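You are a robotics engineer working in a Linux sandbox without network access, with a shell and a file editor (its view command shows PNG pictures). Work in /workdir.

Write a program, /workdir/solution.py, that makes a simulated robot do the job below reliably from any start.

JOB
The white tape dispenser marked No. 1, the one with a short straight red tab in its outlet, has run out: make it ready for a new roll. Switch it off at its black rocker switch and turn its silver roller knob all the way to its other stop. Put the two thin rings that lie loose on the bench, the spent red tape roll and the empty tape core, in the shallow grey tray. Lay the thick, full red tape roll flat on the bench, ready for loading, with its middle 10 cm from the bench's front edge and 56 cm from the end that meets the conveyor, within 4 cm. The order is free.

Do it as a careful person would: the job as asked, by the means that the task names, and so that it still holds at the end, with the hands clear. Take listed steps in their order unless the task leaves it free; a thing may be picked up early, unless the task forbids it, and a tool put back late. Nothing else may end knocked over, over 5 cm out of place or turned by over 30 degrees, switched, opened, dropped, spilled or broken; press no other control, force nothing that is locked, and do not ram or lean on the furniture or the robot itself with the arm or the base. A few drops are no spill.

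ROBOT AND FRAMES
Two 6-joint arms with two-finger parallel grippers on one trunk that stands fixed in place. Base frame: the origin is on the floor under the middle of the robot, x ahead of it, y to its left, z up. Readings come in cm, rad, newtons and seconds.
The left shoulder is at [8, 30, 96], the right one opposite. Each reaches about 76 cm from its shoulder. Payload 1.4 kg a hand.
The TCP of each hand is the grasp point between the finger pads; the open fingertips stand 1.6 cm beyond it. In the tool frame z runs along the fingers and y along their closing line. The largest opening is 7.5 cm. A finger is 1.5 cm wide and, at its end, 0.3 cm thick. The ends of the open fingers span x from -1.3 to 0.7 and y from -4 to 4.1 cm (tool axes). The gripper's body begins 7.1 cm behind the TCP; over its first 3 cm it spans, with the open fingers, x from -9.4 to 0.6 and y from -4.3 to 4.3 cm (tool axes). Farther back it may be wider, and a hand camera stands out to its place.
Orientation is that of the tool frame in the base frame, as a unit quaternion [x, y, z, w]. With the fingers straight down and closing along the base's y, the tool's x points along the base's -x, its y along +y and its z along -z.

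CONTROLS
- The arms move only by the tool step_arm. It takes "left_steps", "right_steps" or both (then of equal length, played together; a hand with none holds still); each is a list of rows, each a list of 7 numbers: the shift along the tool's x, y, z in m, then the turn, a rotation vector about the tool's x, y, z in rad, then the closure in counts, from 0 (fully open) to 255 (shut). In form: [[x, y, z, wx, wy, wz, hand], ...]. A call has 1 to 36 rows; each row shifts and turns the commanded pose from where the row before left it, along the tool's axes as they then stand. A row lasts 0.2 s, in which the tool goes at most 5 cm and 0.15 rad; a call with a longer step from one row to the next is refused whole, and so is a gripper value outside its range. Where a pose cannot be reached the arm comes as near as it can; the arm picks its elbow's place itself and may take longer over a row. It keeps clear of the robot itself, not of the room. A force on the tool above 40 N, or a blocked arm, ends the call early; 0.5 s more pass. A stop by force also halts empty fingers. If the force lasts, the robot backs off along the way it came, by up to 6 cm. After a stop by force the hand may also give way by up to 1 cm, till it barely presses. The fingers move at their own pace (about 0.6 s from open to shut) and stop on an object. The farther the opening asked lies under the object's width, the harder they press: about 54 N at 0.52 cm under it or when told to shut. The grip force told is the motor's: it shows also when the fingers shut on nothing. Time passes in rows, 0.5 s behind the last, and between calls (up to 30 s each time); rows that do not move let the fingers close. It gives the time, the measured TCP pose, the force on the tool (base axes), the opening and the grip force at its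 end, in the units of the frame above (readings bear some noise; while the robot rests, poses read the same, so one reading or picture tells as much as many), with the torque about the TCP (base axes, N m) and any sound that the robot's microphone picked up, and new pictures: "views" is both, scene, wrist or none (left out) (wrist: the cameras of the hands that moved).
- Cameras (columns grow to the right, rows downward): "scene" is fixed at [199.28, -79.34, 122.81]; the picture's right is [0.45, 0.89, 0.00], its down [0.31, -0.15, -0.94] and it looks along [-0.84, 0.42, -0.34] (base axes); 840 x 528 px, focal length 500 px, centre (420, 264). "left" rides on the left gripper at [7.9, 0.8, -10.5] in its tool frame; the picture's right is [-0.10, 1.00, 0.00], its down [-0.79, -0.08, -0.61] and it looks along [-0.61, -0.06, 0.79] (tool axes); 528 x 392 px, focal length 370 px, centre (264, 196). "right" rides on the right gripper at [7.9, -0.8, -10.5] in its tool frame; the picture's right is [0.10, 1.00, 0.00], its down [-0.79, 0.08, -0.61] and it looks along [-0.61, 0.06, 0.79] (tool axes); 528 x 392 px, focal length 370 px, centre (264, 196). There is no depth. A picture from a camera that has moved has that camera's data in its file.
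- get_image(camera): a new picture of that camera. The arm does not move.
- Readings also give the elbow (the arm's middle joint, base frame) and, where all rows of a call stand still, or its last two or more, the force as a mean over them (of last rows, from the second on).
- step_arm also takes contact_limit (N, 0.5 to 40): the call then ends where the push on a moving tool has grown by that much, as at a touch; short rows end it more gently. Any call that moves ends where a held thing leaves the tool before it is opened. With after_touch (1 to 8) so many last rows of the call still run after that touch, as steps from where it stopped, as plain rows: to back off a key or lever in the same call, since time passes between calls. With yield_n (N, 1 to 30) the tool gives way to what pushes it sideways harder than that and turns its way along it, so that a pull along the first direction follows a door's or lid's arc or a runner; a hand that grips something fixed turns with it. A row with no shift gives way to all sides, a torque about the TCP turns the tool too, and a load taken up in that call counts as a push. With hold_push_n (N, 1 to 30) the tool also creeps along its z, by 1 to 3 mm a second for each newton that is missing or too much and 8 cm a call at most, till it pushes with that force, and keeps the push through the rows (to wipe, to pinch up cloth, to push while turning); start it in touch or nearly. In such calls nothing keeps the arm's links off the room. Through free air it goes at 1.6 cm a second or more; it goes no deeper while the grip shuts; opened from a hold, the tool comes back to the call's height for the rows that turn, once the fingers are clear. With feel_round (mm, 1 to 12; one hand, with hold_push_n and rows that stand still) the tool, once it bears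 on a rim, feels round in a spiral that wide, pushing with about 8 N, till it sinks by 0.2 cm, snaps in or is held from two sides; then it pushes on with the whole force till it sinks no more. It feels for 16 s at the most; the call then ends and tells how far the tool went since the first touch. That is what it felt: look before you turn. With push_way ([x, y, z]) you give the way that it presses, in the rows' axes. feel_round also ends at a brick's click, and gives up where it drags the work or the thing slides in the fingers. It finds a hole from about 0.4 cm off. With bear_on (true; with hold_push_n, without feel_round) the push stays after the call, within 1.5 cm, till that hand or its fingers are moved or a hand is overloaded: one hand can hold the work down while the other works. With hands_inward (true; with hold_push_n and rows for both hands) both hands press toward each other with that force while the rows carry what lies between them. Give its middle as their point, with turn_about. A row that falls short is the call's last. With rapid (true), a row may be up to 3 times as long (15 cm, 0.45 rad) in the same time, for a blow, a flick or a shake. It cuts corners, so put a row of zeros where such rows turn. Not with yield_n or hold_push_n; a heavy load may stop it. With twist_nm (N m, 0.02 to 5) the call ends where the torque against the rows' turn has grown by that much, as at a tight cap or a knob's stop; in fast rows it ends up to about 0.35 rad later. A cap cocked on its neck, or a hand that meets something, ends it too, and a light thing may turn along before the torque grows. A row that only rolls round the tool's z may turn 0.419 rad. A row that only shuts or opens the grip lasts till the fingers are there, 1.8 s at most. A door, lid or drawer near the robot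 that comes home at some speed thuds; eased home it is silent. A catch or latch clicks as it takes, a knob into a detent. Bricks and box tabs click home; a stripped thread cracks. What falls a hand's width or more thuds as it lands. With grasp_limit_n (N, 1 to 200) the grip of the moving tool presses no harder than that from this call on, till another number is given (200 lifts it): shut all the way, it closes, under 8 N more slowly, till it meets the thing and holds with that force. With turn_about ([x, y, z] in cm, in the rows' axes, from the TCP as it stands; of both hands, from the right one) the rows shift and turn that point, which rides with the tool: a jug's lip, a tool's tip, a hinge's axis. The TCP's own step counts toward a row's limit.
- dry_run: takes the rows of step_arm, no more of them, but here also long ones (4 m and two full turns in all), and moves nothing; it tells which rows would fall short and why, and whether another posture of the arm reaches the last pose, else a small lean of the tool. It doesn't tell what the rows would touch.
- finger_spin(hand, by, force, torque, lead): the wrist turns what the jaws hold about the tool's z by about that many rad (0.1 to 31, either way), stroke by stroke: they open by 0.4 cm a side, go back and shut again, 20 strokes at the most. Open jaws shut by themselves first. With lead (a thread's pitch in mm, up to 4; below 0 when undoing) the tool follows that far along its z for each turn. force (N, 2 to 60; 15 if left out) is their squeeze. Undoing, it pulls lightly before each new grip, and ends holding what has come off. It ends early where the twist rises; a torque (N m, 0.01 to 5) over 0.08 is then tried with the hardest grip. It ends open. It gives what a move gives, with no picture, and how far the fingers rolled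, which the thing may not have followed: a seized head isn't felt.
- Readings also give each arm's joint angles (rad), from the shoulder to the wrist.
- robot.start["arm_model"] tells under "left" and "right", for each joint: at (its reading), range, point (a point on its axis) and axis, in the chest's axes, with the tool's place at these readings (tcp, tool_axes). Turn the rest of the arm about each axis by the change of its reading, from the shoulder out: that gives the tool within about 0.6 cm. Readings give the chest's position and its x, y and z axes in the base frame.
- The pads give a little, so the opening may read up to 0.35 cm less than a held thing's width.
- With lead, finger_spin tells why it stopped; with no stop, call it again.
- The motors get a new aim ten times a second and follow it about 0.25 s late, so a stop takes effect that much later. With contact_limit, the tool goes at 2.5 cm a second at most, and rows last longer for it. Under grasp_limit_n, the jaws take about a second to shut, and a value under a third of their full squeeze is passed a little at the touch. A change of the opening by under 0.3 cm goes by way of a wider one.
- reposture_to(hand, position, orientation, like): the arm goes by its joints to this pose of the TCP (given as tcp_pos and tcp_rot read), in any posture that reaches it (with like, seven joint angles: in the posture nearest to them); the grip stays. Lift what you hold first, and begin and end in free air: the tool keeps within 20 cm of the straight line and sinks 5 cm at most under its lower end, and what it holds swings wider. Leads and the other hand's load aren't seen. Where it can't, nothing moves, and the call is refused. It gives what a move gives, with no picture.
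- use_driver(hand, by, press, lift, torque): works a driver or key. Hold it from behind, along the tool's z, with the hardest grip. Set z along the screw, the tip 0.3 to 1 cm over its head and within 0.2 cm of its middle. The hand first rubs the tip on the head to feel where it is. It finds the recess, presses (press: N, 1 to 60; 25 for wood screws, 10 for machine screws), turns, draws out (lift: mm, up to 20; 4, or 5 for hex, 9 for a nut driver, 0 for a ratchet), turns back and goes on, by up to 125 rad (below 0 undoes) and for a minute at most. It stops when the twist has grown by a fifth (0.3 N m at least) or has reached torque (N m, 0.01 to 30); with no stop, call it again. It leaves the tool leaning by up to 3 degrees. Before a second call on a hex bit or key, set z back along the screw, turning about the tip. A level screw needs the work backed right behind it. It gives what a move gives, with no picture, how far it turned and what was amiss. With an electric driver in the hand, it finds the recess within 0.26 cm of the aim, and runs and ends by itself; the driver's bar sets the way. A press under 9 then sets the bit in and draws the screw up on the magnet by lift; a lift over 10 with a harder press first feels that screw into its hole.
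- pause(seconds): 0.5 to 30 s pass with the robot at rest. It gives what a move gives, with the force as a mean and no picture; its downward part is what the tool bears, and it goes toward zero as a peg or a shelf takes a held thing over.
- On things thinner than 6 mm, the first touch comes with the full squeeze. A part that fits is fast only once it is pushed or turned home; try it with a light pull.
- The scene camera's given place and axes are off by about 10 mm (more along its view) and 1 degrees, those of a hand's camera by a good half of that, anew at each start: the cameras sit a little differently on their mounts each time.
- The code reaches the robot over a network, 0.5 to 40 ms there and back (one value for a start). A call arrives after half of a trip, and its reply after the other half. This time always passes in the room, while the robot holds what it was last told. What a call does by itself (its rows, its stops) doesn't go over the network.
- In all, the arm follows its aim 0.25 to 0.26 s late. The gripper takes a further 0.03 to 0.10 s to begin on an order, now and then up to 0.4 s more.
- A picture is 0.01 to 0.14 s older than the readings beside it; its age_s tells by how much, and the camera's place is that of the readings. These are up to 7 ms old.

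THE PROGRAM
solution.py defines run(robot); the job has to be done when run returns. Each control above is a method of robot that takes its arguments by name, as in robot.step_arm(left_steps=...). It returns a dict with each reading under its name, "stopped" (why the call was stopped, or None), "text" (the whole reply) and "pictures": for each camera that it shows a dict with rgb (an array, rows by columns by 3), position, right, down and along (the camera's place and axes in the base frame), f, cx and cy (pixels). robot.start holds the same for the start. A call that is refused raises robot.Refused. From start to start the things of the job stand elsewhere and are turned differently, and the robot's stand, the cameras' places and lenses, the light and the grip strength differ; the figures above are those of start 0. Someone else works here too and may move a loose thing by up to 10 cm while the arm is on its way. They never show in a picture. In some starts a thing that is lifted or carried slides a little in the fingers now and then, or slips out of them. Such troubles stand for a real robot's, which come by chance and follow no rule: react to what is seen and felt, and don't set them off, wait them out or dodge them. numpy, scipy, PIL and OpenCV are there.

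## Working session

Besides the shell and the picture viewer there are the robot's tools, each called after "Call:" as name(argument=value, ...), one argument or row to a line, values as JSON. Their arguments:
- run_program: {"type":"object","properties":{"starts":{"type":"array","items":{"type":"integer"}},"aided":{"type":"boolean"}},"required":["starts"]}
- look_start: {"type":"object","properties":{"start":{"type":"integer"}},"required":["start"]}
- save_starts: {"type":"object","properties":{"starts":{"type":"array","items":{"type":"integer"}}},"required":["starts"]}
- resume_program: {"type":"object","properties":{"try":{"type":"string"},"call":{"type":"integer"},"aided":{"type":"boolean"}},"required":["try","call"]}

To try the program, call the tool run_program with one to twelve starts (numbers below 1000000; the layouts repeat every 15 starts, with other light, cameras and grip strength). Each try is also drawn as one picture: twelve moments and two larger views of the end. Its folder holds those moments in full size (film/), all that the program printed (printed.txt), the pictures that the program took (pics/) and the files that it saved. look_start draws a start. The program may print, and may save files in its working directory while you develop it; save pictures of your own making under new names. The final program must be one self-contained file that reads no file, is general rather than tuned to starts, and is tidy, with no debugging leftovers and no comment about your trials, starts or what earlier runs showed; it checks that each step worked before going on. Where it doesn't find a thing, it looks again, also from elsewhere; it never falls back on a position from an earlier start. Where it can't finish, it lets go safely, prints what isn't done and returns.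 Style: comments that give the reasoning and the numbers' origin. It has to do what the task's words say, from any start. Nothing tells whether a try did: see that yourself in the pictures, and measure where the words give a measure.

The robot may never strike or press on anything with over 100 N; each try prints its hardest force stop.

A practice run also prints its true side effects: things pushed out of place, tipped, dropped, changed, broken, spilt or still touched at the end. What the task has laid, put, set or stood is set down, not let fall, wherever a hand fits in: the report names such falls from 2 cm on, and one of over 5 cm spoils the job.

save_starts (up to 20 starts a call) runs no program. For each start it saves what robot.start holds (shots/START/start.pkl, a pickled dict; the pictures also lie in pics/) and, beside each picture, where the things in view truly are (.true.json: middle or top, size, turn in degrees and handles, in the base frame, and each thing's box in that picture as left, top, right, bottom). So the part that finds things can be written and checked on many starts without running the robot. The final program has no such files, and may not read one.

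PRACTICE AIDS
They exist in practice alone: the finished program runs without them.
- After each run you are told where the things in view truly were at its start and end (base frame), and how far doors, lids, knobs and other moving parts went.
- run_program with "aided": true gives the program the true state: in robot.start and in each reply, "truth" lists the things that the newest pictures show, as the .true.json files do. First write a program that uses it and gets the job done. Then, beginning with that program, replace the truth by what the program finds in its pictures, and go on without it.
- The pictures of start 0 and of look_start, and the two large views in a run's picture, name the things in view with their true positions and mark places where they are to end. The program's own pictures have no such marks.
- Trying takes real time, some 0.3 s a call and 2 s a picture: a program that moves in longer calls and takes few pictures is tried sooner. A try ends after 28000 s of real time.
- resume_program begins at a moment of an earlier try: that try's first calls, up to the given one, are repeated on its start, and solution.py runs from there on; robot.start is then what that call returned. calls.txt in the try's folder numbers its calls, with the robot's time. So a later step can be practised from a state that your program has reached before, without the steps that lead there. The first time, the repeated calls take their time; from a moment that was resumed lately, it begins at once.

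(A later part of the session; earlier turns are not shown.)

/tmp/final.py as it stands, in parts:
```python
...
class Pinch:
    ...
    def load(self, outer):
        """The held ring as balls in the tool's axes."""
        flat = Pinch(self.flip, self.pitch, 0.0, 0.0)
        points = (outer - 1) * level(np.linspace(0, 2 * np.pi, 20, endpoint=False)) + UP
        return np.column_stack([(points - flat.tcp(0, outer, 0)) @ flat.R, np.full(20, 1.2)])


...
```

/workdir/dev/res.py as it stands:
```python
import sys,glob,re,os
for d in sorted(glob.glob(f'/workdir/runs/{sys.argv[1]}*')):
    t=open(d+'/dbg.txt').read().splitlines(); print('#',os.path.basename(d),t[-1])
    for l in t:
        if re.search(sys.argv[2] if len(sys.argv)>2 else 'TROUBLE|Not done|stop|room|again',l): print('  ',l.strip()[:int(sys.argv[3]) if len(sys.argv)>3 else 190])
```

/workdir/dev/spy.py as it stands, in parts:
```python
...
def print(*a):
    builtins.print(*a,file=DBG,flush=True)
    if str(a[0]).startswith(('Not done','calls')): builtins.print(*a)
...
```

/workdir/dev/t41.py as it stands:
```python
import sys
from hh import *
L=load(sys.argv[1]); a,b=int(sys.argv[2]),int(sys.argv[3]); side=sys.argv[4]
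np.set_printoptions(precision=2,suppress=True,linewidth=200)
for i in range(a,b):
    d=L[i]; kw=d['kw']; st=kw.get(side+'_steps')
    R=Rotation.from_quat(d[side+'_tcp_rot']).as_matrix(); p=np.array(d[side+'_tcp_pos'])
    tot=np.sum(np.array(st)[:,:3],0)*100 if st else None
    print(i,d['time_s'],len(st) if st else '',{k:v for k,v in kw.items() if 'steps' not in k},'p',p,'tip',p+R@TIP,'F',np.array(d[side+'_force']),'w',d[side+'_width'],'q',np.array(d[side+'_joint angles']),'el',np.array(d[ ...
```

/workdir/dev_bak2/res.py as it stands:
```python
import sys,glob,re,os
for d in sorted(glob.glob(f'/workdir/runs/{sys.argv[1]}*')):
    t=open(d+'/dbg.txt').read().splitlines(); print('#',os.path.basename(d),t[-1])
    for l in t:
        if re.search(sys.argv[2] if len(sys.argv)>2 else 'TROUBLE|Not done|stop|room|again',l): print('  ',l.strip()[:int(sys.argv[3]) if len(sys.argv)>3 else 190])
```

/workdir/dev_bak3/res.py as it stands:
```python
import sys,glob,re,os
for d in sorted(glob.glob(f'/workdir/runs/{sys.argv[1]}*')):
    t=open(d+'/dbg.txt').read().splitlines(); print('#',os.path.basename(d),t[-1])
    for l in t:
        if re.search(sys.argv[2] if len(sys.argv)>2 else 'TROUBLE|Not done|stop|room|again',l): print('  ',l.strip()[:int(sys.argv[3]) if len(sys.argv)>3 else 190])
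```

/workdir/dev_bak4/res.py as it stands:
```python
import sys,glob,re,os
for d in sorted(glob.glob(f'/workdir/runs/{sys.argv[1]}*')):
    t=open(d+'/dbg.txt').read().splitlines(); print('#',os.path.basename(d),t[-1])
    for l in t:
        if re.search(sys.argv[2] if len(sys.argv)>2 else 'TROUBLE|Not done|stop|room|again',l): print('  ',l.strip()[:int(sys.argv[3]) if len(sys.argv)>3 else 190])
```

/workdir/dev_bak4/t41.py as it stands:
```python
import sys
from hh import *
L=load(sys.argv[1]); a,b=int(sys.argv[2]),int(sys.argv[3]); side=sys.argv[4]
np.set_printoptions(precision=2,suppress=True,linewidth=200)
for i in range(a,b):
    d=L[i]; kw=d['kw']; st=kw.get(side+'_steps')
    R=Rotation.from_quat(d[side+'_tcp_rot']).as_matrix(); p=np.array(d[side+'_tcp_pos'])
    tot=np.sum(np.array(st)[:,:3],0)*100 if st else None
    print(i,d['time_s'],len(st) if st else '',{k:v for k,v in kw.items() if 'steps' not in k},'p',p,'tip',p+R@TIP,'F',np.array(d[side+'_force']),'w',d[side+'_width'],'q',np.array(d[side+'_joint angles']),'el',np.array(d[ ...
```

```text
truly, at the end (base frame, cm): first dispenser power switch middle [56.2, -21.0, 93.9], turned to -7.0 degrees (shut -7.0, open 7.0); first dispenser roller knob middle [55.7, -15.2, 94.6], turned to -69.9 degrees (shut -70.0, open 70.0); spent tape roll middle [65.5, 14.4, 79.4], turned -107.0 degrees; waste tray middle [72.9, 18.6, 80.5], turned 92.0 degrees; empty tape core middle [71.1, 21.8, 79.4], turned -66.0 degrees; tape roll middle [63.7, 1.2, 79.0], turned -96.0 degrees; bench dispenser corner top [108.0, -2.0, 78.0], turned -90.0 degrees; second dispenser roller knob middle [57.6, -29.3, 94.6], turned to 70.0 degrees (shut -70.0, open 70.0); second dispenser power switch middle [58.0, -35.1, 93.9], turned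 to 7.0 degrees (shut -7.0, open 7.0); tape tab middle [51.1, -15.8, 85.9], its own corners [[48.0, -15.2, 85.6], [48.3, -17.2, 85.6], [54.2, -16.4, 86.0], [53.9, -14.5, 86.0]], 100% lying open; first dispenser feed key middle [58.7, -20.7, 93.6], slid to -0.0 (shut 0.0, open 0.2); second dispenser feed key middle [60.5, -34.7, 93.6], slid to -0.0 (shut 0.0, open 0.2); short tape strip middle [52.5, -29.9, 78.8], its own corners [[60.5, -27.9, 74.6], [60.7, -29.9, 74.6], [56.0, -30.5, 86.0], [55.8, -28.5, 86.0]], 56% lying open; first dispenser tab length key middle [60.6, -20.4, 93.6], slid to -0.0 (shut 0.0, open 0.2); second dispenser tab length key middle [62.4, -34.5, 93.6], slid to -0.0 (shut 0.0, open 0.2); first dispenser short length key middle [62.4, -20.2, 93.6], slid to -0.0 (shut 0.0, open 0.2)
truly, parts that move: first dispenser roller knob turns from -70 (shut) to 70 (open) degrees: 70 at the start, -70 to 70 on the way, -69.9 at the end; second dispenser roller knob turns from -70 (shut) to 70 (open) degrees: 70 at the start, 70 to 70 on the way, 70 at the end; second dispenser mode switch turns from -7 (shut) to 7 (open) degrees: -7 at the start, -7 to -7 on the way, -7 at the end; first dispenser mode switch turns from -7 (shut) to 7 (open) degrees: -7 at the start, -7 to -7 on the way, -7 at the end; second dispenser reel hub turns from 0 (shut) to 360 (open) degrees: 0.1 at the start, 0.1 to 0.1 on the way, 0.1 at the end; first dispenser power switch turns from -7 (shut) to 7 (open) degrees: 7 at the start, -7 to 7 on the way, -7 at the end; second dispenser power switch turns from -7 (shut) to 7 (open) degrees: 7 at the start, 7 to 7 on the way, 7 at the end; first dispenser feed key slides from 0 (shut) to 2 (open) mm: -0 at the start, -0 to -0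 on the way, -0 at the end
calls 187 time 283.1 real 300 cpu 42

start 114: the program ran to its end; ended at 292 s after 188 calls; force stops 0; side effects: none; picture: runs/026_start114/film.png
truly, at the start (base frame, cm): first dispenser roller knob middle [50.8, -15.3, 94.6], turned to 70.0 degrees (shut -70.0, open 70.0); spent tape roll middle [53.1, 0.8, 79.0], turned 77.0 degrees; waste tray middle [65.0, 19.0, 80.5], turned -90.0 degrees; empty tape core middle [65.0, 1.0, 79.0], turned -90.0 degrees; tape roll middle [58.4, 41.3, 79.0], turned 84.0 degrees; bench dispenser corner top [103.0, -2.0, 78.0], turned -90.0 degrees; short tape strip middle [47.5, -29.9, 78.8], its own corners [[55.5, -27.9, 74.6], [55.7, -29.9, 74.6], [51.0, -30.5, 86.0], [50.8, -28.5, 86.0]], 56% lying open; second dispenser roller knob middle [52.6, -29.3, 94.6], turned to 70.0 degrees (shut -70.0, open 70.0); second tape dispenser middle [60.1, -29.9, 85.7], turned -82.0 degrees; first tape dispenser middle [58.3, -15.9, 85.7], turned -82.0 degrees; tape scrap middle [60.7, -47.3, 78.1], its own corners [[57.3, -45.3, 78.0], [56.7, -47.4, 78.0], [64.1, -49.3, 78.0], [64.6, -47.2, 78.0]], 100% lying open; second dispenser mode switch middle [66.6, -33.3, 93.9], turned to -7.0 degrees (shut -7.0, open 7.0); second dispenser reel hub middle [68.3, -27.8, 91.0], turned to 0.1 degrees (shut 0.0, open 360.0); cable clip box middle [76.5, 40.4, 86.4], turned -89.0 degrees; cloudy plastic tub middle [76.5, 40.5, 83.5], turned -90.0 degrees; first dispenser reel hub middle [66.5, -13.8, 91.0], turned to 0.0 degrees (shut 0.0, open 360.0)
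truly, at the end (base frame, cm): first dispenser power switch middle [51.2, -21.1, 93.9], turned to -7.0 degrees (shut -7.0, open 7.0); first dispenser roller knob middle [50.8, -15.3, 94.6], turned to -69.6 degrees (shut -70.0, open 70.0); spent tape roll middle [61.0, 18.0, 79.4], turned 116.0 degrees; waste tray middle [65.1, 18.6, 80.5], turned -90.0 degrees; empty tape core middle [71.2, 17.9, 79.4], turned -68.0 degrees; tape roll middle [59.3, 0.2, 79.0], turned -25.0 degrees; bench dispenser corner top [103.0, -2.0, 78.0], turned -90.0 degrees; second dispenser roller knob middle [52.6, -29.3, 94.6], turned to 70.0 degrees (shut -70.0, open 70.0); second dispenser power switch middle [53.0, -35.1, 93.9], turned to 7.0 degrees (shut -7.0, open 7.0); tape tab middle [46.1, -15.9, 85.9], its own corners [[43.0, -15.3, 85.6], [43.3, -17.3, 85.6], [49.2, -16.5, 86.0], [48.9, -14.5, 86.0]], 100% lying open; first dispenser feed key middle [53.7, -20.7, 93.6], slid to -0.0 (shut 0.0, open 0.2); second dispenser feed key middle [55.5, -34.7, 93.6], slid to -0.0 (shut 0.0, open 0.2); first dispenser tab length key middle [55.6, -20.5, 93.6], slid to -0.0 (shut 0.0, open 0.2); short tape strip middle [47.5, -29.9, 78.8], its own corners [[55.5, -27.9, 74.6], [55.7, -29.9, 74.6], [51.0, -30.5, 86.0], [50.8, -28.5, 86.0]], 56% lying open; second dispenser tab length key middle [57.4, -34.5, 93.6], slid to -0.0 (shut 0.0, open 0.2); first dispenser short length key middle [57.5, -20.2, 93.6], slid to -0.0 (shut 0.0, open 0.2)
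truly, parts that move: first dispenser roller knob turns from -70 (shut) to 70 (open) degrees: 70 at the start, -69.6 to 70 on the way, -69.6 at the end; second dispenser roller knob turns from -70 (shut) to 70 (open) degrees: 70 at the start, 70 to 70 on the way, 70 at the end; second dispenser mode switch turns from -7 (shut) to 7 (open) degrees: -7 at the start, -7 to -7 on the way, -7 at the end; second dispenser reel hub turns from 0 (shut) to 360 (open) degrees: 0.1 at the start, 0.1 to 0.1 on the way, 0.1 at the end; first dispenser reel hub turns from 0 (shut) to 360 (open) degrees: 0 at the start, 0 to 0 on the way, 0 at the end; first dispenser power switch turns from -7 (shut) to 7 (open) degrees: 7 at the start, -7 to 7 on the way, -7 at the end; second dispenser power switch turns from -7 (shut) to 7 (open) degrees: 7 at the start, 7 to 7 on the way, 7 at the end; first dispenser feed key slides from 0 (shut) to 2 (open) mm: -0 at the start, -0 to -0 on the way, -0 at the end
calls 189 time 291.8 real 314 cpu 48

start 117: the program ran to its end; ended at 395 s after 261 calls; force stops 0; side effects: none; picture: runs/026_start117/film.png
truly, at the start (base frame, cm): first dispenser power switch middle [51.2, -26.1, 93.9], turned to 7.0 degrees (shut -7.0, open 7.0); first dispenser roller knob middle [50.8, -20.3, 94.6], turned to 70.0 degrees (shut -70.0, open 70.0); spent tape roll middle [54.5, -4.0, 79.0], turned -90.0 degrees; waste tray middle [65.0, 14.0, 80.5], turned -90.0 degrees; empty tape core middle [64.8, -1.8, 79.0], turned 4.0 degrees; tape roll middle [58.8, 34.2, 79.0], turned 94.0 degrees; bench dispenser corner top [103.0, -7.0, 78.0], turned -90.0 degrees; short tape strip middle [47.5, -34.9, 78.8], its own corners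 [[55.5, -32.9, 74.6], [55.7, -34.9, 74.6], [51.0, -35.5, 86.0], [50.8, -33.5, 86.0]], 56% lying open; second dispenser roller knob middle [52.6, -34.3, 94.6], turned to 70.0 degrees (shut -70.0, open 70.0); second dispenser power switch middle [53.0, -40.1, 93.9], turned to 7.0 degrees (shut -7.0, open 7.0); first tape dispenser middle [58.3, -20.9, 85.7], turned -82.0 degrees; second tape dispenser middle [60.1, -34.9, 85.7], turned -82.0 degrees; first dispenser mode switch middle [64.8, -24.3, 93.9], turned to -7.0 degrees (shut -7.0, open 7.0); second dispenser mode switch middle [66.6, -38.3, 93.9], turned to -7.0 degrees (shut -7.0, open 7.0); cable clip box middle [76.5, 35.4, 86.4], turned -89.0 degrees; cable clip box middle [76.5, 35.6, 83.2], turned -91.0 degrees
truly, at the end (base frame, cm): first dispenser power switch middle [51.2, -26.1, 93.9], turned to -7.0 degrees (shut -7.0, open 7.0); first dispenser roller knob middle [50.8, -20.3, 94.6], turned to -70.0 degrees (shut -70.0, open 70.0); spent tape roll middle [60.7, 13.9, 79.4], turned -74.0 degrees; waste tray middle [65.3, 13.7, 80.5], turned -90.0 degrees; empty tape core middle [71.8, 17.4, 79.4], turned 26.0 degrees; tape roll middle [59.5, -3.1, 79.0], turned 58.0 degrees; bench dispenser corner top [103.0, -7.0, 78.0], turned -90.0 degrees; second dispenser roller knob middle [52.6, -34.3, 94.6], turned to 70.0 degrees (shut -70.0, open 70.0); tape tab middle [46.1, -20.9, 85.9], its own corners [[43.0, -20.3, 85.6], [43.3, -22.3, 85.6], [49.2, -21.5, 86.0], [48.9, -19.5, 86.0]], 100% lying open; first dispenser feed key middle [53.7, -25.7, 93.6], slid to -0.0 (shut 0.0, open 0.2); second dispenser power switch middle [53.0, -40.1, 93.9], turned to 7.0 degrees (shut -7.0, open 7.0); first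 dispenser tab length key middle [55.6, -25.5, 93.6], slid to -0.0 (shut 0.0, open 0.2); second dispenser feed key middle [55.5, -39.7, 93.6], slid to -0.0 (shut 0.0, open 0.2); first dispenser short length key middle [57.5, -25.2, 93.6], slid to -0.0 (shut 0.0, open 0.2); short tape strip middle [47.5, -34.9, 78.8], its own corners [[55.5, -32.9, 74.6], [55.7, -34.9, 74.6], [51.0, -35.5, 86.0], [50.8, -33.5, 86.0]], 56% lying open; second dispenser tab length key middle [57.4, -39.5, 93.6], slid to -0.0 (shut 0.0, open 0.2)
truly, parts that move: first dispenser power switch turns from -7 (shut) to 7 (open) degrees: 7 at the start, -7 to 7 on the way, -7 at the end; first dispenser roller knob turns from -70 (shut) to 70 (open) degrees: 70 at the start, -70 to 70 on the way, -70 at the end; second dispenser roller knob turns from -70 (shut) to 70 (open) degrees: 70 at the start, 70 to 70 on the way, 70 at the end; second dispenser power switch turns from -7 (shut) to 7 (open) degrees: 7 at the start, 7 to 7 on the way, 7 at the end; first dispenser mode switch turns from -7 (shut) to 7 (open) degrees: -7 at the start, -7 to -7 on the way, -7 at the end; second dispenser mode switch turns from -7 (shut) to 7 (open) degrees: -7 at the start, -7 to -7 on the way, -7 at the end; first dispenser feed key slides from 0 (shut) to 2 (open) mm: -0 at the start, -0 to -0 on the way, -0 at the end; first dispenser tab length key slides from 0 (shut) to 2 (open) mm: -0 at the start, -0 to -0 on the way, -0 at the end
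calls 262 time 395.0 real 433 cpu 67

start 118: the program ran to its end; ended at 293 s after 184 calls; force stops 0; side effects: none; picture: runs/026_start118/film.png
truly, at the start (base frame, cm): first dispenser power switch middle [51.2, -21.1, 93.9], turned to 7.0 degrees (shut -7.0, open 7.0); first dispenser roller knob middle [50.8, -15.3, 94.6], turned to 70.0 degrees (shut -70.0, open 70.0); spent tape roll middle [53.3, -0.5, 79.0], turned -68.0 degrees; waste tray middle [65.0, 19.0, 80.5], turned -90.0 degrees; empty tape core middle [65.0, 1.0, 79.0], turned -90.0 degrees; tape roll middle [58.5, 39.3, 79.0], turned 4.0 degrees; bench dispenser corner top [103.0, -2.0, 78.0], turned -90.0 degrees; short tape strip middle [47.5, -29.9, 78.8], its own corners [[55.5, -27.9, 74.6], [55.7, -29.9, 74.6], [51.0, -30.5, 86.0], [50.8, -28.5, 86.0]], 56% lying open; second dispenser roller knob middle [52.6, -29.3, 94.6], turned to 70.0 degrees (shut -70.0, open 70.0); tape scrap middle [50.5, -39.9, 78.0], its own corners [[48.3, -38.5, 78.1], [47.9, -40.2, 78.1], [52.7, -41.3, 78.0], [53.1, -39.5, 78.0]], 100% lying open; second tape dispenser middle [60.1, -29.9, 85.7], turned -82.0 degrees; first tape dispenser middle [58.3, -15.9, 85.7], turned -82.0 degrees; tape scrap middle [60.5, -42.3, 78.0], its own corners [[57.4, -42.5, 78.1], [57.5, -43.2, 78.1], [63.5, -42.0, 78.0], [63.4, -41.3, 78.0]], 100% lying open; first dispenser mode switch middle [64.8, -19.3, 93.9], turned to -7.0 degrees (shut -7.0, open 7.0); second dispenser mode switch middle [66.6, -33.3, 93.9], turned to -7.0 degrees (shut -7.0, open 7.0); second dispenser reel hub middle [68.3, -27.8, 91.0], turned to 0.1 degrees (shut 0.0, open 360.0)
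truly, at the end (base frame, cm): first dispenser power switch middle [51.2, -21.1, 93.9], turned to -7.0 degrees (shut -7.0, open 7.0); first dispenser roller knob middle [50.8, -15.3, 94.6], turned to -70.0 degrees (shut -70.0, open 70.0); spent tape roll middle [63.7, 23.2, 79.4], turned -76.0 degrees; waste tray middle [65.1, 18.9, 80.5], turned -90.0 degrees; empty tape core middle [69.2, 15.7, 79.4], turned -61.0 degrees; tape roll middle [58.0, 0.5, 79.0], turned -17.0 degrees; bench dispenser corner top [103.0, -2.0, 78.0], turned -90.0 degrees; second dispenser roller knob middle [52.6, -29.3, 94.6], turned to 70.0 degrees (shut -70.0, open 70.0); second dispenser power switch middle [53.0, -35.1, 93.9], turned to 7.0 degrees (shut -7.0, open 7.0); tape tab middle [46.1, -15.9, 85.9], its own corners [[43.0, -15.3, 85.6], [43.3, -17.3, 85.6], [49.2, -16.5, 86.0], [48.9, -14.5, 86.0]], 100% lying open; first dispenser feed key middle [53.7, -20.7, 93.6], slid to -0.0 (shut 0.0, open 0.2); second dispenser feed key middle [55.5, -34.7, 93.6], slid to -0.0 (shut 0.0, open 0.2); first dispenser tab length key middle [55.6, -20.5, 93.6], slid to -0.0 (shut 0.0, open 0.2); short tape strip middle [47.5, -29.9, 78.8], its own corners [[55.5, -27.9, 74.6], [55.7, -29.9, 74.6], [51.0, -30.5, 86.0], [50.8, -28.5, 86.0]], 56% lying open; second dispenser tab length key middle [57.4, -34.5, 93.6], slid to -0.0 (shut 0.0, open 0.2); first dispenser short length key middle [57.5, -20.2, 93.6], slid to -0.0 (shut 0.0, open 0.2)
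truly, parts that move: first dispenser power switch turns from -7 (shut) to 7 (open) degrees: 7 at the start, -7 to 7 on the way, -7 at the end; first dispenser roller knob turns from -70 (shut) to 70 (open) degrees: 70 at the start, -70 to 70 on the way, -70 at the end; second dispenser roller knob turns from -70 (shut) to 70 (open) degrees: 70 at the start, 70 to 70 on the way, 70 at the end; first dispenser mode switch turns from -7 (shut) to 7 (open) degrees: -7 at the start, -7 to -7 on the way, -7 at the end; second dispenser mode switch turns from -7 (shut) to 7 (open) degrees: -7 at the start, -7 to -7 on the way, -7 at the end; second dispenser reel hub turns from 0 (shut) to 360 (open) degrees: 0.1 at the start, 0.1 to 0.1 on the way, 0.1 at the end; second dispenser power switch turns from -7 (shut) to 7 (open) degrees: 7 at the start, 7 to 7 on the way, 7 at the end; first dispenser feed key slides from 0 (shut) to 2 (open) mm: -0 at the start, -0 to -0 on the way, -0 at the end
calls 185 time 292.9 real 323 cpu 49

start 122: the program ran to its end; ended at 331 s after 210 calls; force stops 0; side effects: none; picture: runs/026_start122/film.png
truly, at the start (base frame, cm): first dispenser roller knob middle [50.8, -20.3, 94.6], turned to 70.0 degrees (shut -70.0, open 70.0); spent tape roll middle [54.5, -4.0, 79.0], turned -90.0 degrees; waste tray middle [65.0, 14.0, 80.5], turned -90.0 degrees; empty tape core middle [65.0, -4.0, 79.0], turned -90.0 degrees; tape roll middle [54.3, 39.9, 79.0], turned 97.0 degrees; bench dispenser corner top [103.0, -7.0, 78.0], turned -90.0 degrees; tape tab middle [46.1, -20.9, 85.9], its own corners [[43.0, -20.3, 85.6], [43.3, -22.3, 85.6], [49.2, -21.5, 86.0], [48.9, -19.5, 86.0]], 100% lying open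; short tape strip middle [47.5, -34.9, 78.8], its own corners [[55.5, -32.9, 74.6], [55.7, -34.9, 74.6], [51.0, -35.5, 86.0], [50.8, -33.5, 86.0]], 56% lying open; second dispenser roller knob middle [52.6, -34.3, 94.6], turned to 70.0 degrees (shut -70.0, open 70.0); first tape dispenser middle [58.3, -20.9, 85.7], turned -82.0 degrees; second tape dispenser middle [60.1, -34.9, 85.7], turned -82.0 degrees; first dispenser mode switch middle [64.8, -24.3, 93.9], turned to -7.0 degrees (shut -7.0, open 7.0); cable clip box middle [76.5, 35.4, 86.4], turned -89.0 degrees; cable clip box middle [76.5, 35.6, 83.2], turned -91.0 degrees; second dispenser mode switch middle [66.6, -38.3, 93.9], turned to -7.0 degrees (shut -7.0, open 7.0); cloudy plastic tub middle [76.5, 35.5, 83.5], turned -90.0 degrees
truly, at the end (base frame, cm): first dispenser power switch middle [51.2, -26.1, 93.9], turned to -7.0 degrees (shut -7.0, open 7.0); first dispenser roller knob middle [50.8, -20.3, 94.6], turned to -69.9 degrees (shut -70.0, open 70.0); spent tape roll middle [60.6, 13.5, 79.4], turned -46.0 degrees; waste tray middle [65.1, 13.5, 80.5], turned -90.0 degrees; empty tape core middle [71.6, 16.6, 79.4], turned -78.0 degrees; tape roll middle [59.3, -3.9, 79.0], turned 99.0 degrees; bench dispenser corner top [103.0, -7.0, 78.0], turned -90.0 degrees; second dispenser roller knob middle [52.6, -34.3, 94.6], turned to 70.0 degrees (shut -70.0, open 70.0); tape tab middle [46.1, -20.9, 85.9], its own corners [[43.0, -20.3, 85.6], [43.3, -22.3, 85.6], [49.2, -21.5, 86.0], [48.9, -19.5, 86.0]], 100% lying open; first dispenser feed key middle [53.7, -25.7, 93.6], slid to -0.0 (shut 0.0, open 0.2); second dispenser power switch middle [53.0, -40.1, 93.9], turned to 7.0 degrees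 (shut -7.0, open 7.0); first dispenser tab length key middle [55.6, -25.5, 93.6], slid to -0.0 (shut 0.0, open 0.2); second dispenser feed key middle [55.5, -39.7, 93.6], slid to -0.0 (shut 0.0, open 0.2); first dispenser short length key middle [57.5, -25.2, 93.6], slid to -0.0 (shut 0.0, open 0.2); short tape strip middle [47.5, -34.9, 78.8], its own corners [[55.5, -32.9, 74.6], [55.7, -34.9, 74.6], [51.0, -35.5, 86.0], [50.8, -33.5, 86.0]], 56% lying open; second dispenser tab length key middle [57.4, -39.5, 93.6], slid to -0.0 (shut 0.0, open 0.2)
truly, parts that move: first dispenser roller knob turns from -70 (shut) to 70 (open) degrees: 70 at the start, -70 to 70 on the way, -69.9 at the end; second dispenser roller knob turns from -70 (shut) to 70 (open) degrees: 70 at the start, 70 to 70 on the way, 70 at the end; first dispenser mode switch turns from -7 (shut) to 7 (open) degrees: -7 at the start, -7 to -7 on the way, -7 at the end; second dispenser mode switch turns from -7 (shut) to 7 (open) degrees: -7 at the start, -7 to -7 on the way, -7 at the end; first dispenser power switch turns from -7 (shut) to 7 (open) degrees: 7 at the start, -7 to 7 on the way, -7 at the end; first dispenser feed key slides from 0 (shut) to 2 (open) mm: -0 at the start, -0 to -0 on the way, -0 at the end; second dispenser power switch turns from -7 (shut) to 7 (open) degrees: 7 at the start, 7 to 7 on the way, 7 at the end; first dispenser tab length key slides from 0 (shut) to 2 (open) mm: -0 at the start, -0 to -0 on the way, -0 at the end
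calls 211 time 330.8 real 360 cpu 54
```

```bash
cd /workdir/dev; python res.py 026 | cut -c1-220; grep -h -E "soft|shut " ../runs/026_start101/dbg.txt ../runs/026_start70/dbg.txt ../runs/026_start113/dbg.txt; sed -n '/== clear_rings/,$p' ../runs/026_start101/dbg.txt | cut -c1-200
```

```text
# 026_start101 calls 211 time 331.9 real 354 cpu 54
   stop: stopped in row 1 (left hand): the force on the tool passed its limit at 40 N (the readings are from after the  [48.67 23.6  78.59] [0.3 0.1 0.4]
   TROUBLE the ring is not in the fingers #165
# 026_start108 calls 185 time 303.7 real 357 cpu 68
# 026_start110 calls 187 time 287.2 real 312 cpu 47
# 026_start111 calls 205 time 324.4 real 367 cpu 66
   TROUBLE a ring is not where it was #85
# 026_start113 calls 187 time 283.1 real 300 cpu 42
# 026_start114 calls 189 time 291.8 real 314 cpu 48
# 026_start117 calls 262 time 395.0 real 433 cpu 67
   TROUBLE the ring is not in the fingers #94
   TROUBLE the ring came down on something #163
# 026_start118 calls 185 time 292.9 real 323 cpu 49
# 026_start122 calls 211 time 330.8 real 360 cpu 54
   stop: stopped in row 5 (left hand): the held thing left the tool; the commanded pose is now the measured one [54.51 34.81 84.54] [-0.6  0.2 -0.7]
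   TROUBLE the left arm was stopped on its way #165
# 026_start70 calls 221 time 343.6 real 353 cpu 48
   soft [-0.01 -0.23 -0.36] [-3.3  2.3  1.2] 0.47 17.3
   shut [-0.01 -0.23 -0.37] [-3.   1.8  2.3] 0.44 16.8
   soft [ 0.33 -0.27 -0.48] [-6.6  5.7  3.4] 0.41 10.9
   shut [ 0.33 -0.29 -0.48] [-7.6  5.4  4.1] 0.4 9.4
   soft [0.57 0.01 0.01] [0.3 0.1 0.4] 0.02 0.0
   shut [0.57 0.01 0.  ] [-0.6  0.6  0.5] 0.02 0.1
   soft [ 0.53  0.17 -0.08] [-3.5 -1.   6.2] 2.56 10.7
   shut [ 0.54  0.13 -0.08] [-2.9  0.6  5.7] 2.57 50.1
   soft [ 0.24 -0.33 -0.38] [-4.   2.2  2.8] 0.49 25.5
   shut [ 0.38 -0.45 -0.37] [0.3 0.2 2.8] 0.37 56.8
   soft [ 0.98  0.46 -0.5 ] [0.1 0.5 1.5] 0.44 13.2
   shut [ 0.98  0.46 -0.5 ] [-0.5  0.2  2.9] 0.41 11.1
   soft [ 0.73 -0.64 -0.31] [-5.5  4.5  3.6] 0.42 17.6
   shut [ 0.74 -0.64 -0.29] [-5.1  3.7  2.8] 0.4 16.2
   soft [ 0.43  0.08 -0.16] [-6.3  0.6  4.6] 2.67 12.5
   shut [ 0.45  0.06 -0.14] [-2.2 -0.1  3.8] 2.59 55.9
   soft [ 0.23  0.03 -0.41] [-6.9  3.7  2.1] 0.43 17.6
   shut [ 0.22 -0.05 -0.43] [-5.4  5.2  1.7] 0.35 54.6
   soft [ 0.26 -0.22 -0.48] [-4.2  2.7  1.6] 0.29 49.1
   shut [ 0.26 -0.22 -0.49] [-4.8  1.6  2.2] 0.25 48.9
   soft [ 0.33 -0.14 -0.08] [-0.9  1.2  6.1] 2.62 11.3
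   shut [ 0.33 -0.14 -0.09] [-5.9  0.4  4.7] 2.55 51.9
== clear_rings
   mount left [0.22 0.16 0.32] 0.98842347 [1.07 1.   0.99]
   front 0.84 [43.52 33.73 78.  ] [1. 0. 0.]
   front 0.55 [43.56  0.18 78.  ] [1. 0. 0.]
   front 0.52 [ 43.8  -12.42  78.  ] [1.   0.03 0.  ]
   yaw [ 0.    0.   -0.03] (array([ 43.59, -11.49,  78.08]), array([1., 0., 0.]))
   survey 3 flat [60.1   8.84 78.06]1.00/0.86 [60.09 -9.52 78.5 ]0.98/1.00 [49.91 -9.9  78.79]0.95/1.00 [52.98 27.31 78.78]0.93/1.00 -0.00 #77 
   pinch left 0.0 0.2 [f-1 p30 a210 s0]
   ring [49.45 -9.81 79.07] [] 0.81 0.84 tip [43.5  -6.61 90.48] [f-1 p30 a210 s0] #80 
   pinch left 0.0 0.2 [f-1 p30 a210 s0]
   ring [49.4  -9.86 79.04] [] 0.9 0.98 tip [43.81 -8.66 85.77] [f-1 p30 a210 s0] #82 
   down [ 0.03 -0.06 -0.37] [-2.5  2.3  2.4]
   soft [-0.01 -0.23 -0.36] [-3.3  2.3  1.2] 0.47 17.3
   shut [-0.01 -0.23 -0.37] [-3.   1.8  2.3] 0.44 16.8
   place [55.67  8.85 79.44] 0.2 [f-1 p30 a240 s0]
   tray cells 0 170
   low [ 0.18 -0.07 -0.6 ] [-0.1 -0.5  2.3] 0.43 #102 
   survey 3 flat [60.09  8.83 78.24]1.00/0.83 [59.66 -9.22 79.14]0.98/1.00 [55.5   8.15 79.17]0.95/1.00 [52.29 27.54 79.29]0.90/1.00 0.00 #115 
   pinch left 2.3 4.2 [f-1 p30 a180 s21]
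   ring [60.01 -9.13 78.89] [] 0.99 0.62 tip [52.   -3.34 90.78] [f-1 p30 a180 s21] #118 
   pinch left 2.3 4.2 [f-1 p30 a180 s21]
   ring [59.8  -9.58 78.74] [] 0.95 0.93 tip [53.77 -5.18 85.85] [f-1 p30 a180 s21] #120 
   down [ 0.12 -0.01 -0.03] [-5.3  4.6  6.2]
   soft [ 0.33 -0.27 -0.48] [-6.6  5.7  3.4] 0.41 10.9
   shut [ 0.33 -0.29 -0.48] [-7.6  5.4  4.1] 0.4 9.4
   place [67.47 12.71 79.14] 1.9 [f-1 p30 a190 s14]
   tray cells 0 262
   low [ 0.14 -0.06 -0.2 ] [-12.4   3.3   3.2] 0.4 #139 
   survey 3 flat [60.05  8.8  78.22]1.00/0.88 [66.84 12.36 78.53]0.98/0.98 [56.16  9.21 78.75]0.91/1.00 [52.34 27.34 79.18]0.91/1.00 0.00 #152 
== lay_roll
   pinch left 0.2 0.5 [f-1 p40 a220 s0]
   ring [51.93 27.1  78.75] [] 0.86 0.79 tip [43.62 30.05 89.11] [f-1 p40 a220 s0] #155 
   pinch left 0.2 0.5 [f-1 p40 a220 s0]
   ring [51.9  26.85 78.45] [] 0.83 0.84 tip [45.47 27.26 85.52] [f-1 p40 a220 s0] #157 
   down [ 0.25 -0.03 -0.11] [-6.5  0.9  9.2]
   stop: stopped in row 1 (left hand): the force on the tool passed its limit at 40 N (the readings are from after the  [48.67 23.6  78.59] [0.3 0.1 0.4]
   soft [0.57 0.01 0.01] [0.3 0.1 0.4] 0.02 0.0
   shut [0.57 0.01 0.  ] [-0.6  0.6  0.5] 0.02 0.1
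TROUBLE the ring is not in the fingers #165 
== lay_roll
   survey 3 flat [60.09  8.89 78.19]1.00/0.87 [67.17 12.4  78.16]1.00/0.98 [56.06  9.03 78.82]0.96/1.00 [56.57 32.46 79.01]0.91/1.00 0.00 #175 
   pinch left 0.2 0.4 [f-1 p40 a270 s0]
   ring [56.55 32.1  78.83] [] 0.89 0.79 tip [48.97 27.44 89.06] [f-1 p40 a270 s0] #179 
   pinch left 0.2 0.4 [f-1 p40 a270 s0]
   ring [56.54 31.99 78.43] [] 0.82 0.89 tip [51.54 27.12 84.82] [f-1 p40 a270 s0] #181 
   down [ 0.24 -0.04 -0.07] [-0.8 -1.2  8.8]
   soft [ 0.53  0.17 -0.08] [-3.5 -1.   6.2] 2.56 10.7
   shut [ 0.54  0.13 -0.08] [-2.9  0.6  5.7] 2.57 50.1
   place [53.59 -9.95 78.43] 0.3 [f-1 p40 a210 s0]
   low [ 0.46 -0.48  0.39] [-4.6  4.8  2.2] 2.54 #196 
   survey 3 flat [60.04  8.83 78.16]1.00/0.82 [67.34 12.32 78.23]0.99/0.96 [56.15  8.98 78.43]0.86/1.00 [ 53.85 -10.23  78.98]0.91/1.00 -0.00 #209 
   goal [53.59 -9.95 78.43] [ 53.85 -10.23  78.98]
== clear_rings
== park
calls 211 time 331.9 real 354 cpu 54
```

```bash
cd /workdir/dev; sed -n '/== clear_rings/,$p' ../runs/026_start117/dbg.txt | cut -c1-200 | head -60; python t41.py 026_start117 155 172 left | cut -c1-200; sed -n '/== clear_rings/,$p' ../runs/026_start111/dbg.txt | cut -c1-200 | sed -n 6,16p; python - <<'E'
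import pickle,glob
for r in sorted(glob.glob('/workdir/runs/025*')):
    L=pickle.load(open(r+'/log.pkl','rb'))
    print(r[-8:],[(L[i+1]['left_width'],L[i+1]['left_gripper_force']) for i,d in enumerate(L) if d['kw'].get('grasp_limit_n')==200 and 'left_steps' in d['kw']])
E
```

```text
== clear_rings
   mount left [0.61 0.08 0.17] 0.8945068 [1.05 1.   1.06]
   front 0.99 [49.36 32.12 78.  ] [1. 0. 0.]
   front 0.94 [49.52  7.32 78.  ] [1. 0. 0.]
   front 0.79 [48.68 -7.03 78.  ] [1.   0.05 0.  ]
   yaw [-0.01 -0.01 -0.06] (array([48.9 , -6.82, 78.05]), array([ 1.  , -0.01,  0.  ]))
   survey 3 flat [65.2  13.3  78.24]0.98/0.79 [54.54 -5.77 78.71]0.96/1.00 [65.57 -3.08 78.24]0.95/0.95 [59.29 34.73 78.81]0.93/1.00 0.00 #80 
   pinch left 0.0 0.5 [f-1 p30 a200 s0]
   ring [54.27 -5.14 79.48] [] 0.93 0.76 tip [48.67 -1.79 90.72] [f-1 p30 a200 s0] #83 
   pinch left 0.0 0.5 [f-1 p30 a200 s0]
   ring [53.98 -5.35 79.49] [] 0.88 0.94 tip [49.52 -3.08 86.73] [f-1 p30 a200 s0] #85 
   down [ 0.02 -0.1  -0.32] [ 2.4 -1.   6.4]
   soft [-0.45 -0.27 -0.4 ] [-1.4  1.4  6.2] 0.0 38.7
   shut [-0.45 -0.26 -0.4 ] [-0.1  0.8  4.9] 0.0 38.5
TROUBLE the ring is not in the fingers #94 
== clear_rings
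   survey 3 flat [65.09 13.22 78.87]0.99/0.85 [56.1  -9.78 79.98]0.98/1.00 [64.24 -3.19 79.32]1.00/0.95 [58.46 34.7  79.92]0.95/1.00 0.01 #104 
   pinch left 0.3 0.7 [f1 p30 a90 s7]
   ring [ 56.5  -10.29  79.98] [] 0.89 0.96 tip [49.91 -4.44 91.04] [f1 p30 a90 s7] #107 
   pinch left 0.2 0.8 [f1 p40 a80 s0]
   ring [ 56.54 -10.44  79.84] [] 0.95 0.95 tip [53.14 -5.77 87.17] [f1 p40 a80 s0] #109 
   down [ 0.09 -0.22 -0.27] [-3.8  4.1  5.3]
   soft [ 0.3  -0.54 -0.26] [-2.8  2.8  2.5] 0.46 15.2
   shut [ 0.3  -0.56 -0.26] [-2.2  1.3  3.7] 0.41 50.1
   place [60.66 13.18 80.24] 0.6 [f1 p40 a100 s0]
   tray cells 0 127
   low [ 0.33 -0.13 -0.31] [ 1.5 -0.6  3.1] 0.4 #126 
   survey 3 flat [65.3  13.07 78.86]1.00/0.82 [60.43 13.24 80.02]0.96/1.00 [63.96 -3.11 79.58]0.99/0.93 [58.03 34.6  80.22]0.95/1.00 0.01 #139 
   pinch left 1.3 5.0 [f-1 p30 a180 s14]
   ring [64.76 -2.65 79.45] [] 0.99 0.65 tip [57.14  2.86 91.18] [f-1 p30 a180 s14] #142 
   pinch left 1.7 5.1 [f-1 p30 a190 s14]
   ring [64.53 -3.25 79.45] [] 0.83 0.85 tip [59.1  -0.06 87.05] [f-1 p30 a190 s14] #144 
   down [ 0.11 -0.08  0.01] [-2.   2.2  7.1]
   soft [ 0.15 -0.24 -0.22] [-5.5  3.7  3.1] 0.47 9.8
   shut [ 0.17 -0.25 -0.22] [-4.6  3.3  3.3] 0.42 8.8
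   place [72.64 17.03 79.85] 3.4 [f-1 p30 a200 s14]
   tray cells 0 157
   low [ 2.   -0.42  2.98] [-12.1   3.4   3.5] 0.38 #163 
TROUBLE the ring came down on something #163 
== clear_rings
   survey 3 flat [65.32 13.13 78.82]1.00/0.82 [63.81 -3.25 79.34]0.99/0.94 [60.68 12.72 79.49]0.90/1.00 [58.53 34.7  79.88]0.91/1.00 0.01 #189 
   pinch left 2.6 6.2 [f-1 p40 a240 s0]
   ring [64.36 -2.93 79.65] [] 0.98 0.96 tip [54.48 -3.04 89.62] [f-1 p40 a240 s0] #192 
   pinch left 3.1 6.5 [f-1 p30 a180 s14]
   ring [64.45 -2.9  79.45] [] 0.89 0.72 tip [59.41  0.65 87.39] [f-1 p30 a180 s14] #194 
   down [ 0.02 -0.06 -0.06] [-7.   5.2  4.2]
   soft [ 0.23 -0.19 -0.38] [ 1.1 -0.6  3. ] 0.43 13.3
   shut [ 0.24 -0.2  -0.39] [ 0.8 -0.8  3.4] 0.39 12.0
   place [72.65 17.1  79.85] 3.4 [f-1 p30 a200 s14]
   tray cells 0 184
   low [ 0.44 -0.13  0.11] [-12.5   1.8   1.4] 0.39 #211 
   survey 3 flat [65.42 13.06 78.87]1.00/0.88 [60.91 13.29 79.75]0.96/1.00 [71.94 16.63 79.26]1.00/0.59 [58.64 34.79 79.91]0.93/1.00 0.01 #224 
== lay_roll
   pinch left 0.2 0.4 [f-1 p40 a260 s0]
   ring [58.43 34.42 80.05] [] 0.84 0.8 tip [50.32 31.06 90.03] [f-1 p40 a260 s0] #228 
   pinch left 0.2 0.4 [f-1 p40 a250 s0]
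   ring [58.48 34.53 79.78] [] 0.84 0.89 tip [52.15 30.99 85.99] [f-1 p40 a250 s0] #230 
   down [ 0.15 -0.07 -0.29] [-1.9  1.9  8. ]
   soft [ 0.24 -0.32 -0.3 ] [-3.8 -0.4  5.5] 2.63 14.2
   shut [ 0.25 -0.34 -0.29] [-4.9  0.8  4.3] 2.57 48.8
155 243.3 1 {} p [58.37 -2.69 91.35] tip [58.95 -3.05 89.94] F [-8.2  5.2 -0.6] w 0.42 q [ 0.55  1.01  0.    0.7   0.79  1.35 -0.84] el [ 26.89  17.43 110.14] 
156 245.4 8 {} p [65.56 16.42 88.67] tip [66.18 16.21 87.24] F [ 5.9 -1.9  1.2] w 0.38 q [ 0.2   1.02  0.    0.78  0.77  1.27 -1.  ] el [ 30.1   25.09 109.95] 
157 246.1 1 {'views': 'wrist'} p [65.55 16.41 88.64] tip [66.17 16.2  87.21] F [ 3.  -1.7  1.2] w 0.38 q [ 0.2   1.02  0.    0.78  0.77  1.27 -1.  ] el [ 30.1   25.09 109.95] 
158 246.8 1 {} p [66.27 16.26 88.16] tip [66.92 16.04 86.75] F [-4.3  0.7  1.6] w 0.38 q [ 0.2   1.03  0.    0.78  0.72  1.26 -1.  ] el [ 30.05  25.18 109.65] 
159 247.6 1 {} p [66.04 16.37 86.67] tip [66.65 16.15 85.24] F [-13.9   1.3  -2.1] w 0.38 q [ 0.2   1.06  0.    0.78  0.73  1.26 -1.01] el [ 30.78  24.97 108.78] 
160 248.5 1 {} p [66.29 16.38 87.67] tip [66.92 16.16 86.25] F [ 5.1 -1.5 -0.5] w 0.38 q [ 0.2   1.06  0.    0.74  0.75  1.26 -1.01] el [ 30.78  24.97 108.78] 
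161 250.4 7 {'contact_limit': 25} p [67.28 16.16 84.72] tip [67.91 15.94 83.3 ] F [-5.1  0.6 -1.4] w 0.38 q [ 0.2   1.13  0.    0.71  0.7   1.26 -1.01] el [ 31.48  24.8  107.12] 
162 252.1 6 {'contact_limit': 25} p [68.16 15.96 82.32] tip [68.8  15.74 80.91] F [-5.1  1.5  2.2] w 0.38 q [ 0.2   1.22  0.    0.64  0.68  1.26 -1.01] el [ 32.33  24.69 104.91] 
163 253.5 4 {'contact_limit': 25} p [70.4  15.45 84.46] tip [71.16 15.21 83.11] F [-12.1   3.4   3.5] w 0.38 q [ 0.2   1.27  0.    0.49  0.69  1.26 -1.  ] el [ 32.41  24.49 103.53] 
164 254.6 3 {} p [67.04 16.2  83.38] tip [67.62 15.99 81.94] F [14.6 -3.   1.1] w 0.38 q [ 0.2   1.19  0.    0.63  0.76  1.26 -1.  ] el [ 31.92  24.68 105.53] 
165 255.5 2 {} p [66.35 16.41 89.85] tip [66.99 16.19 88.44] F [ 4.6 -0.7  1.2] w 0.38 q [ 0.2   1.06  0.    0.65  0.83  1.26 -1.  ] el [ 30.64  25.28 108.7 ] 
166 256.2 1 {} p [64.76 16.69 87.38] tip [65.28 16.49 85.92] F [ 9.7 -2.8  1. ] w 0.38 q [ 0.2   1.06  0.    0.71  0.85  1.26 -1.  ] el [ 30.4   25.16 108.78] 
167 256.9 1 {} p [65.76 16.53 89.57] tip [66.36 16.32 88.14] F [-13.9   3.1  -3.1] w 0.38 q [ 0.2   1.06  0.    0.66  0.85  1.26 -1.  ] el [ 30.62  25.18 108.93] 
168 259.0 8 {} p [58.73 -2.93 88.98] tip [59.32 -3.29 87.57] F [-7.8  5.5 -2.2] w 0.38 q [ 0.55  1.03  0.    0.76  0.7   1.36 -0.84] el [ 26.77  17.19 109.62] 
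169 259.9 2 {} p [58.74 -2.9  87.39] tip [59.32 -3.25 85.98] F [ 9.  -4.8  2.5] w 0.38 q [ 0.55  1.04  0.    0.78  0.68  1.35 -0.84] el [ 27.09  16.87 109.27] 
170 261.8 7 {'contact_limit': 25} p [59.24 -2.95 83.97] tip [59.8  -3.29 82.55] F [-7.7  3.4 -0.1] w 0.38 q [ 0.55  1.11  0.    0.8   0.61  1.35 -0.84] el [ 27.81  16.73 107.72] 
171 263.3 5 {'contact_limit': 25} p [60.09 -3.47 81.71] tip [60.66 -3.81 80.29] F [-9.6  5.1  0.7] w 0.38 q [ 0.55  1.19  0.    0.73  0.59  1.35 -0.85] el [ 28.82  16.23 105.63] 
   yaw [0.08 0.06 0.04] (array([48.55, -7.01, 78.  ]), array([ 1.  , -0.01,  0.  ]))
   survey 3 flat [65.11 13.01 78.42]1.00/0.85 [54.82 -5.57 78.89]0.95/1.00 [64.84 -5.21 78.36]1.00/0.84 [54.73 33.49 79.04]0.97/1.00 -0.02 #80 
   pinch left 0.0 0.6 [f-1 p30 a200 s0]
   ring [54.79 -4.9  79.47] [] 0.88 0.73 tip [48.85 -1.46 90.86] [f-1 p30 a200 s0] #83 
   pinch left 0.0 0.6 [f-1 p30 a210 s0]
   ring [53.11 -6.   81.87] [] 0.24 0.94 tip [49.62 -3.69 86.59] [f-1 p30 a210 s0] #85 
TROUBLE a ring is not where it was #85 
== clear_rings
   survey 3 flat [65.04 12.86 78.75]1.00/0.87 [64.09 -4.75 79.47]1.00/1.00 [52.91 -9.6  80.13]0.98/1.00 [53.83 33.54 80.03]0.92/1.00 -0.02 #95 
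   pinch left 0.0 0.7 [f1 p30 a80 s0]
   ring [53.03 -9.76 79.73] [] 0.86 0.93 tip [47.41 -4.39 91.03] [f1 p30 a80 s0] #98 
start101 [(0.37, 52.2), (0.29, 51.6), (2.56, 52.1)]
start109 [(0.35, 57.2), (0.27, 56.7), (2.57, 57.3), (2.55, 56.7)]
start127 [(0.37, 49.3), (0.3, 50.0), (2.53, 49.7)]
start134 [(0.4, 53.5), (0.33, 54.3), (2.55, 54.4)]
start135 [(0.37, 53.9), (0.29, 53.8), (2.54, 53.5)]
start145 [(0.38, 56.3), (0.01, 41.5), (0.28, 56.7), (2.57, 56.4)]
start179 [(0.37, 54.4), (0.32, 54.1), (2.5, 53.9)]
_start70 [(0.37, 57.2), (0.3, 56.5), (0.0, 42.7), (2.57, 57.1)]
```

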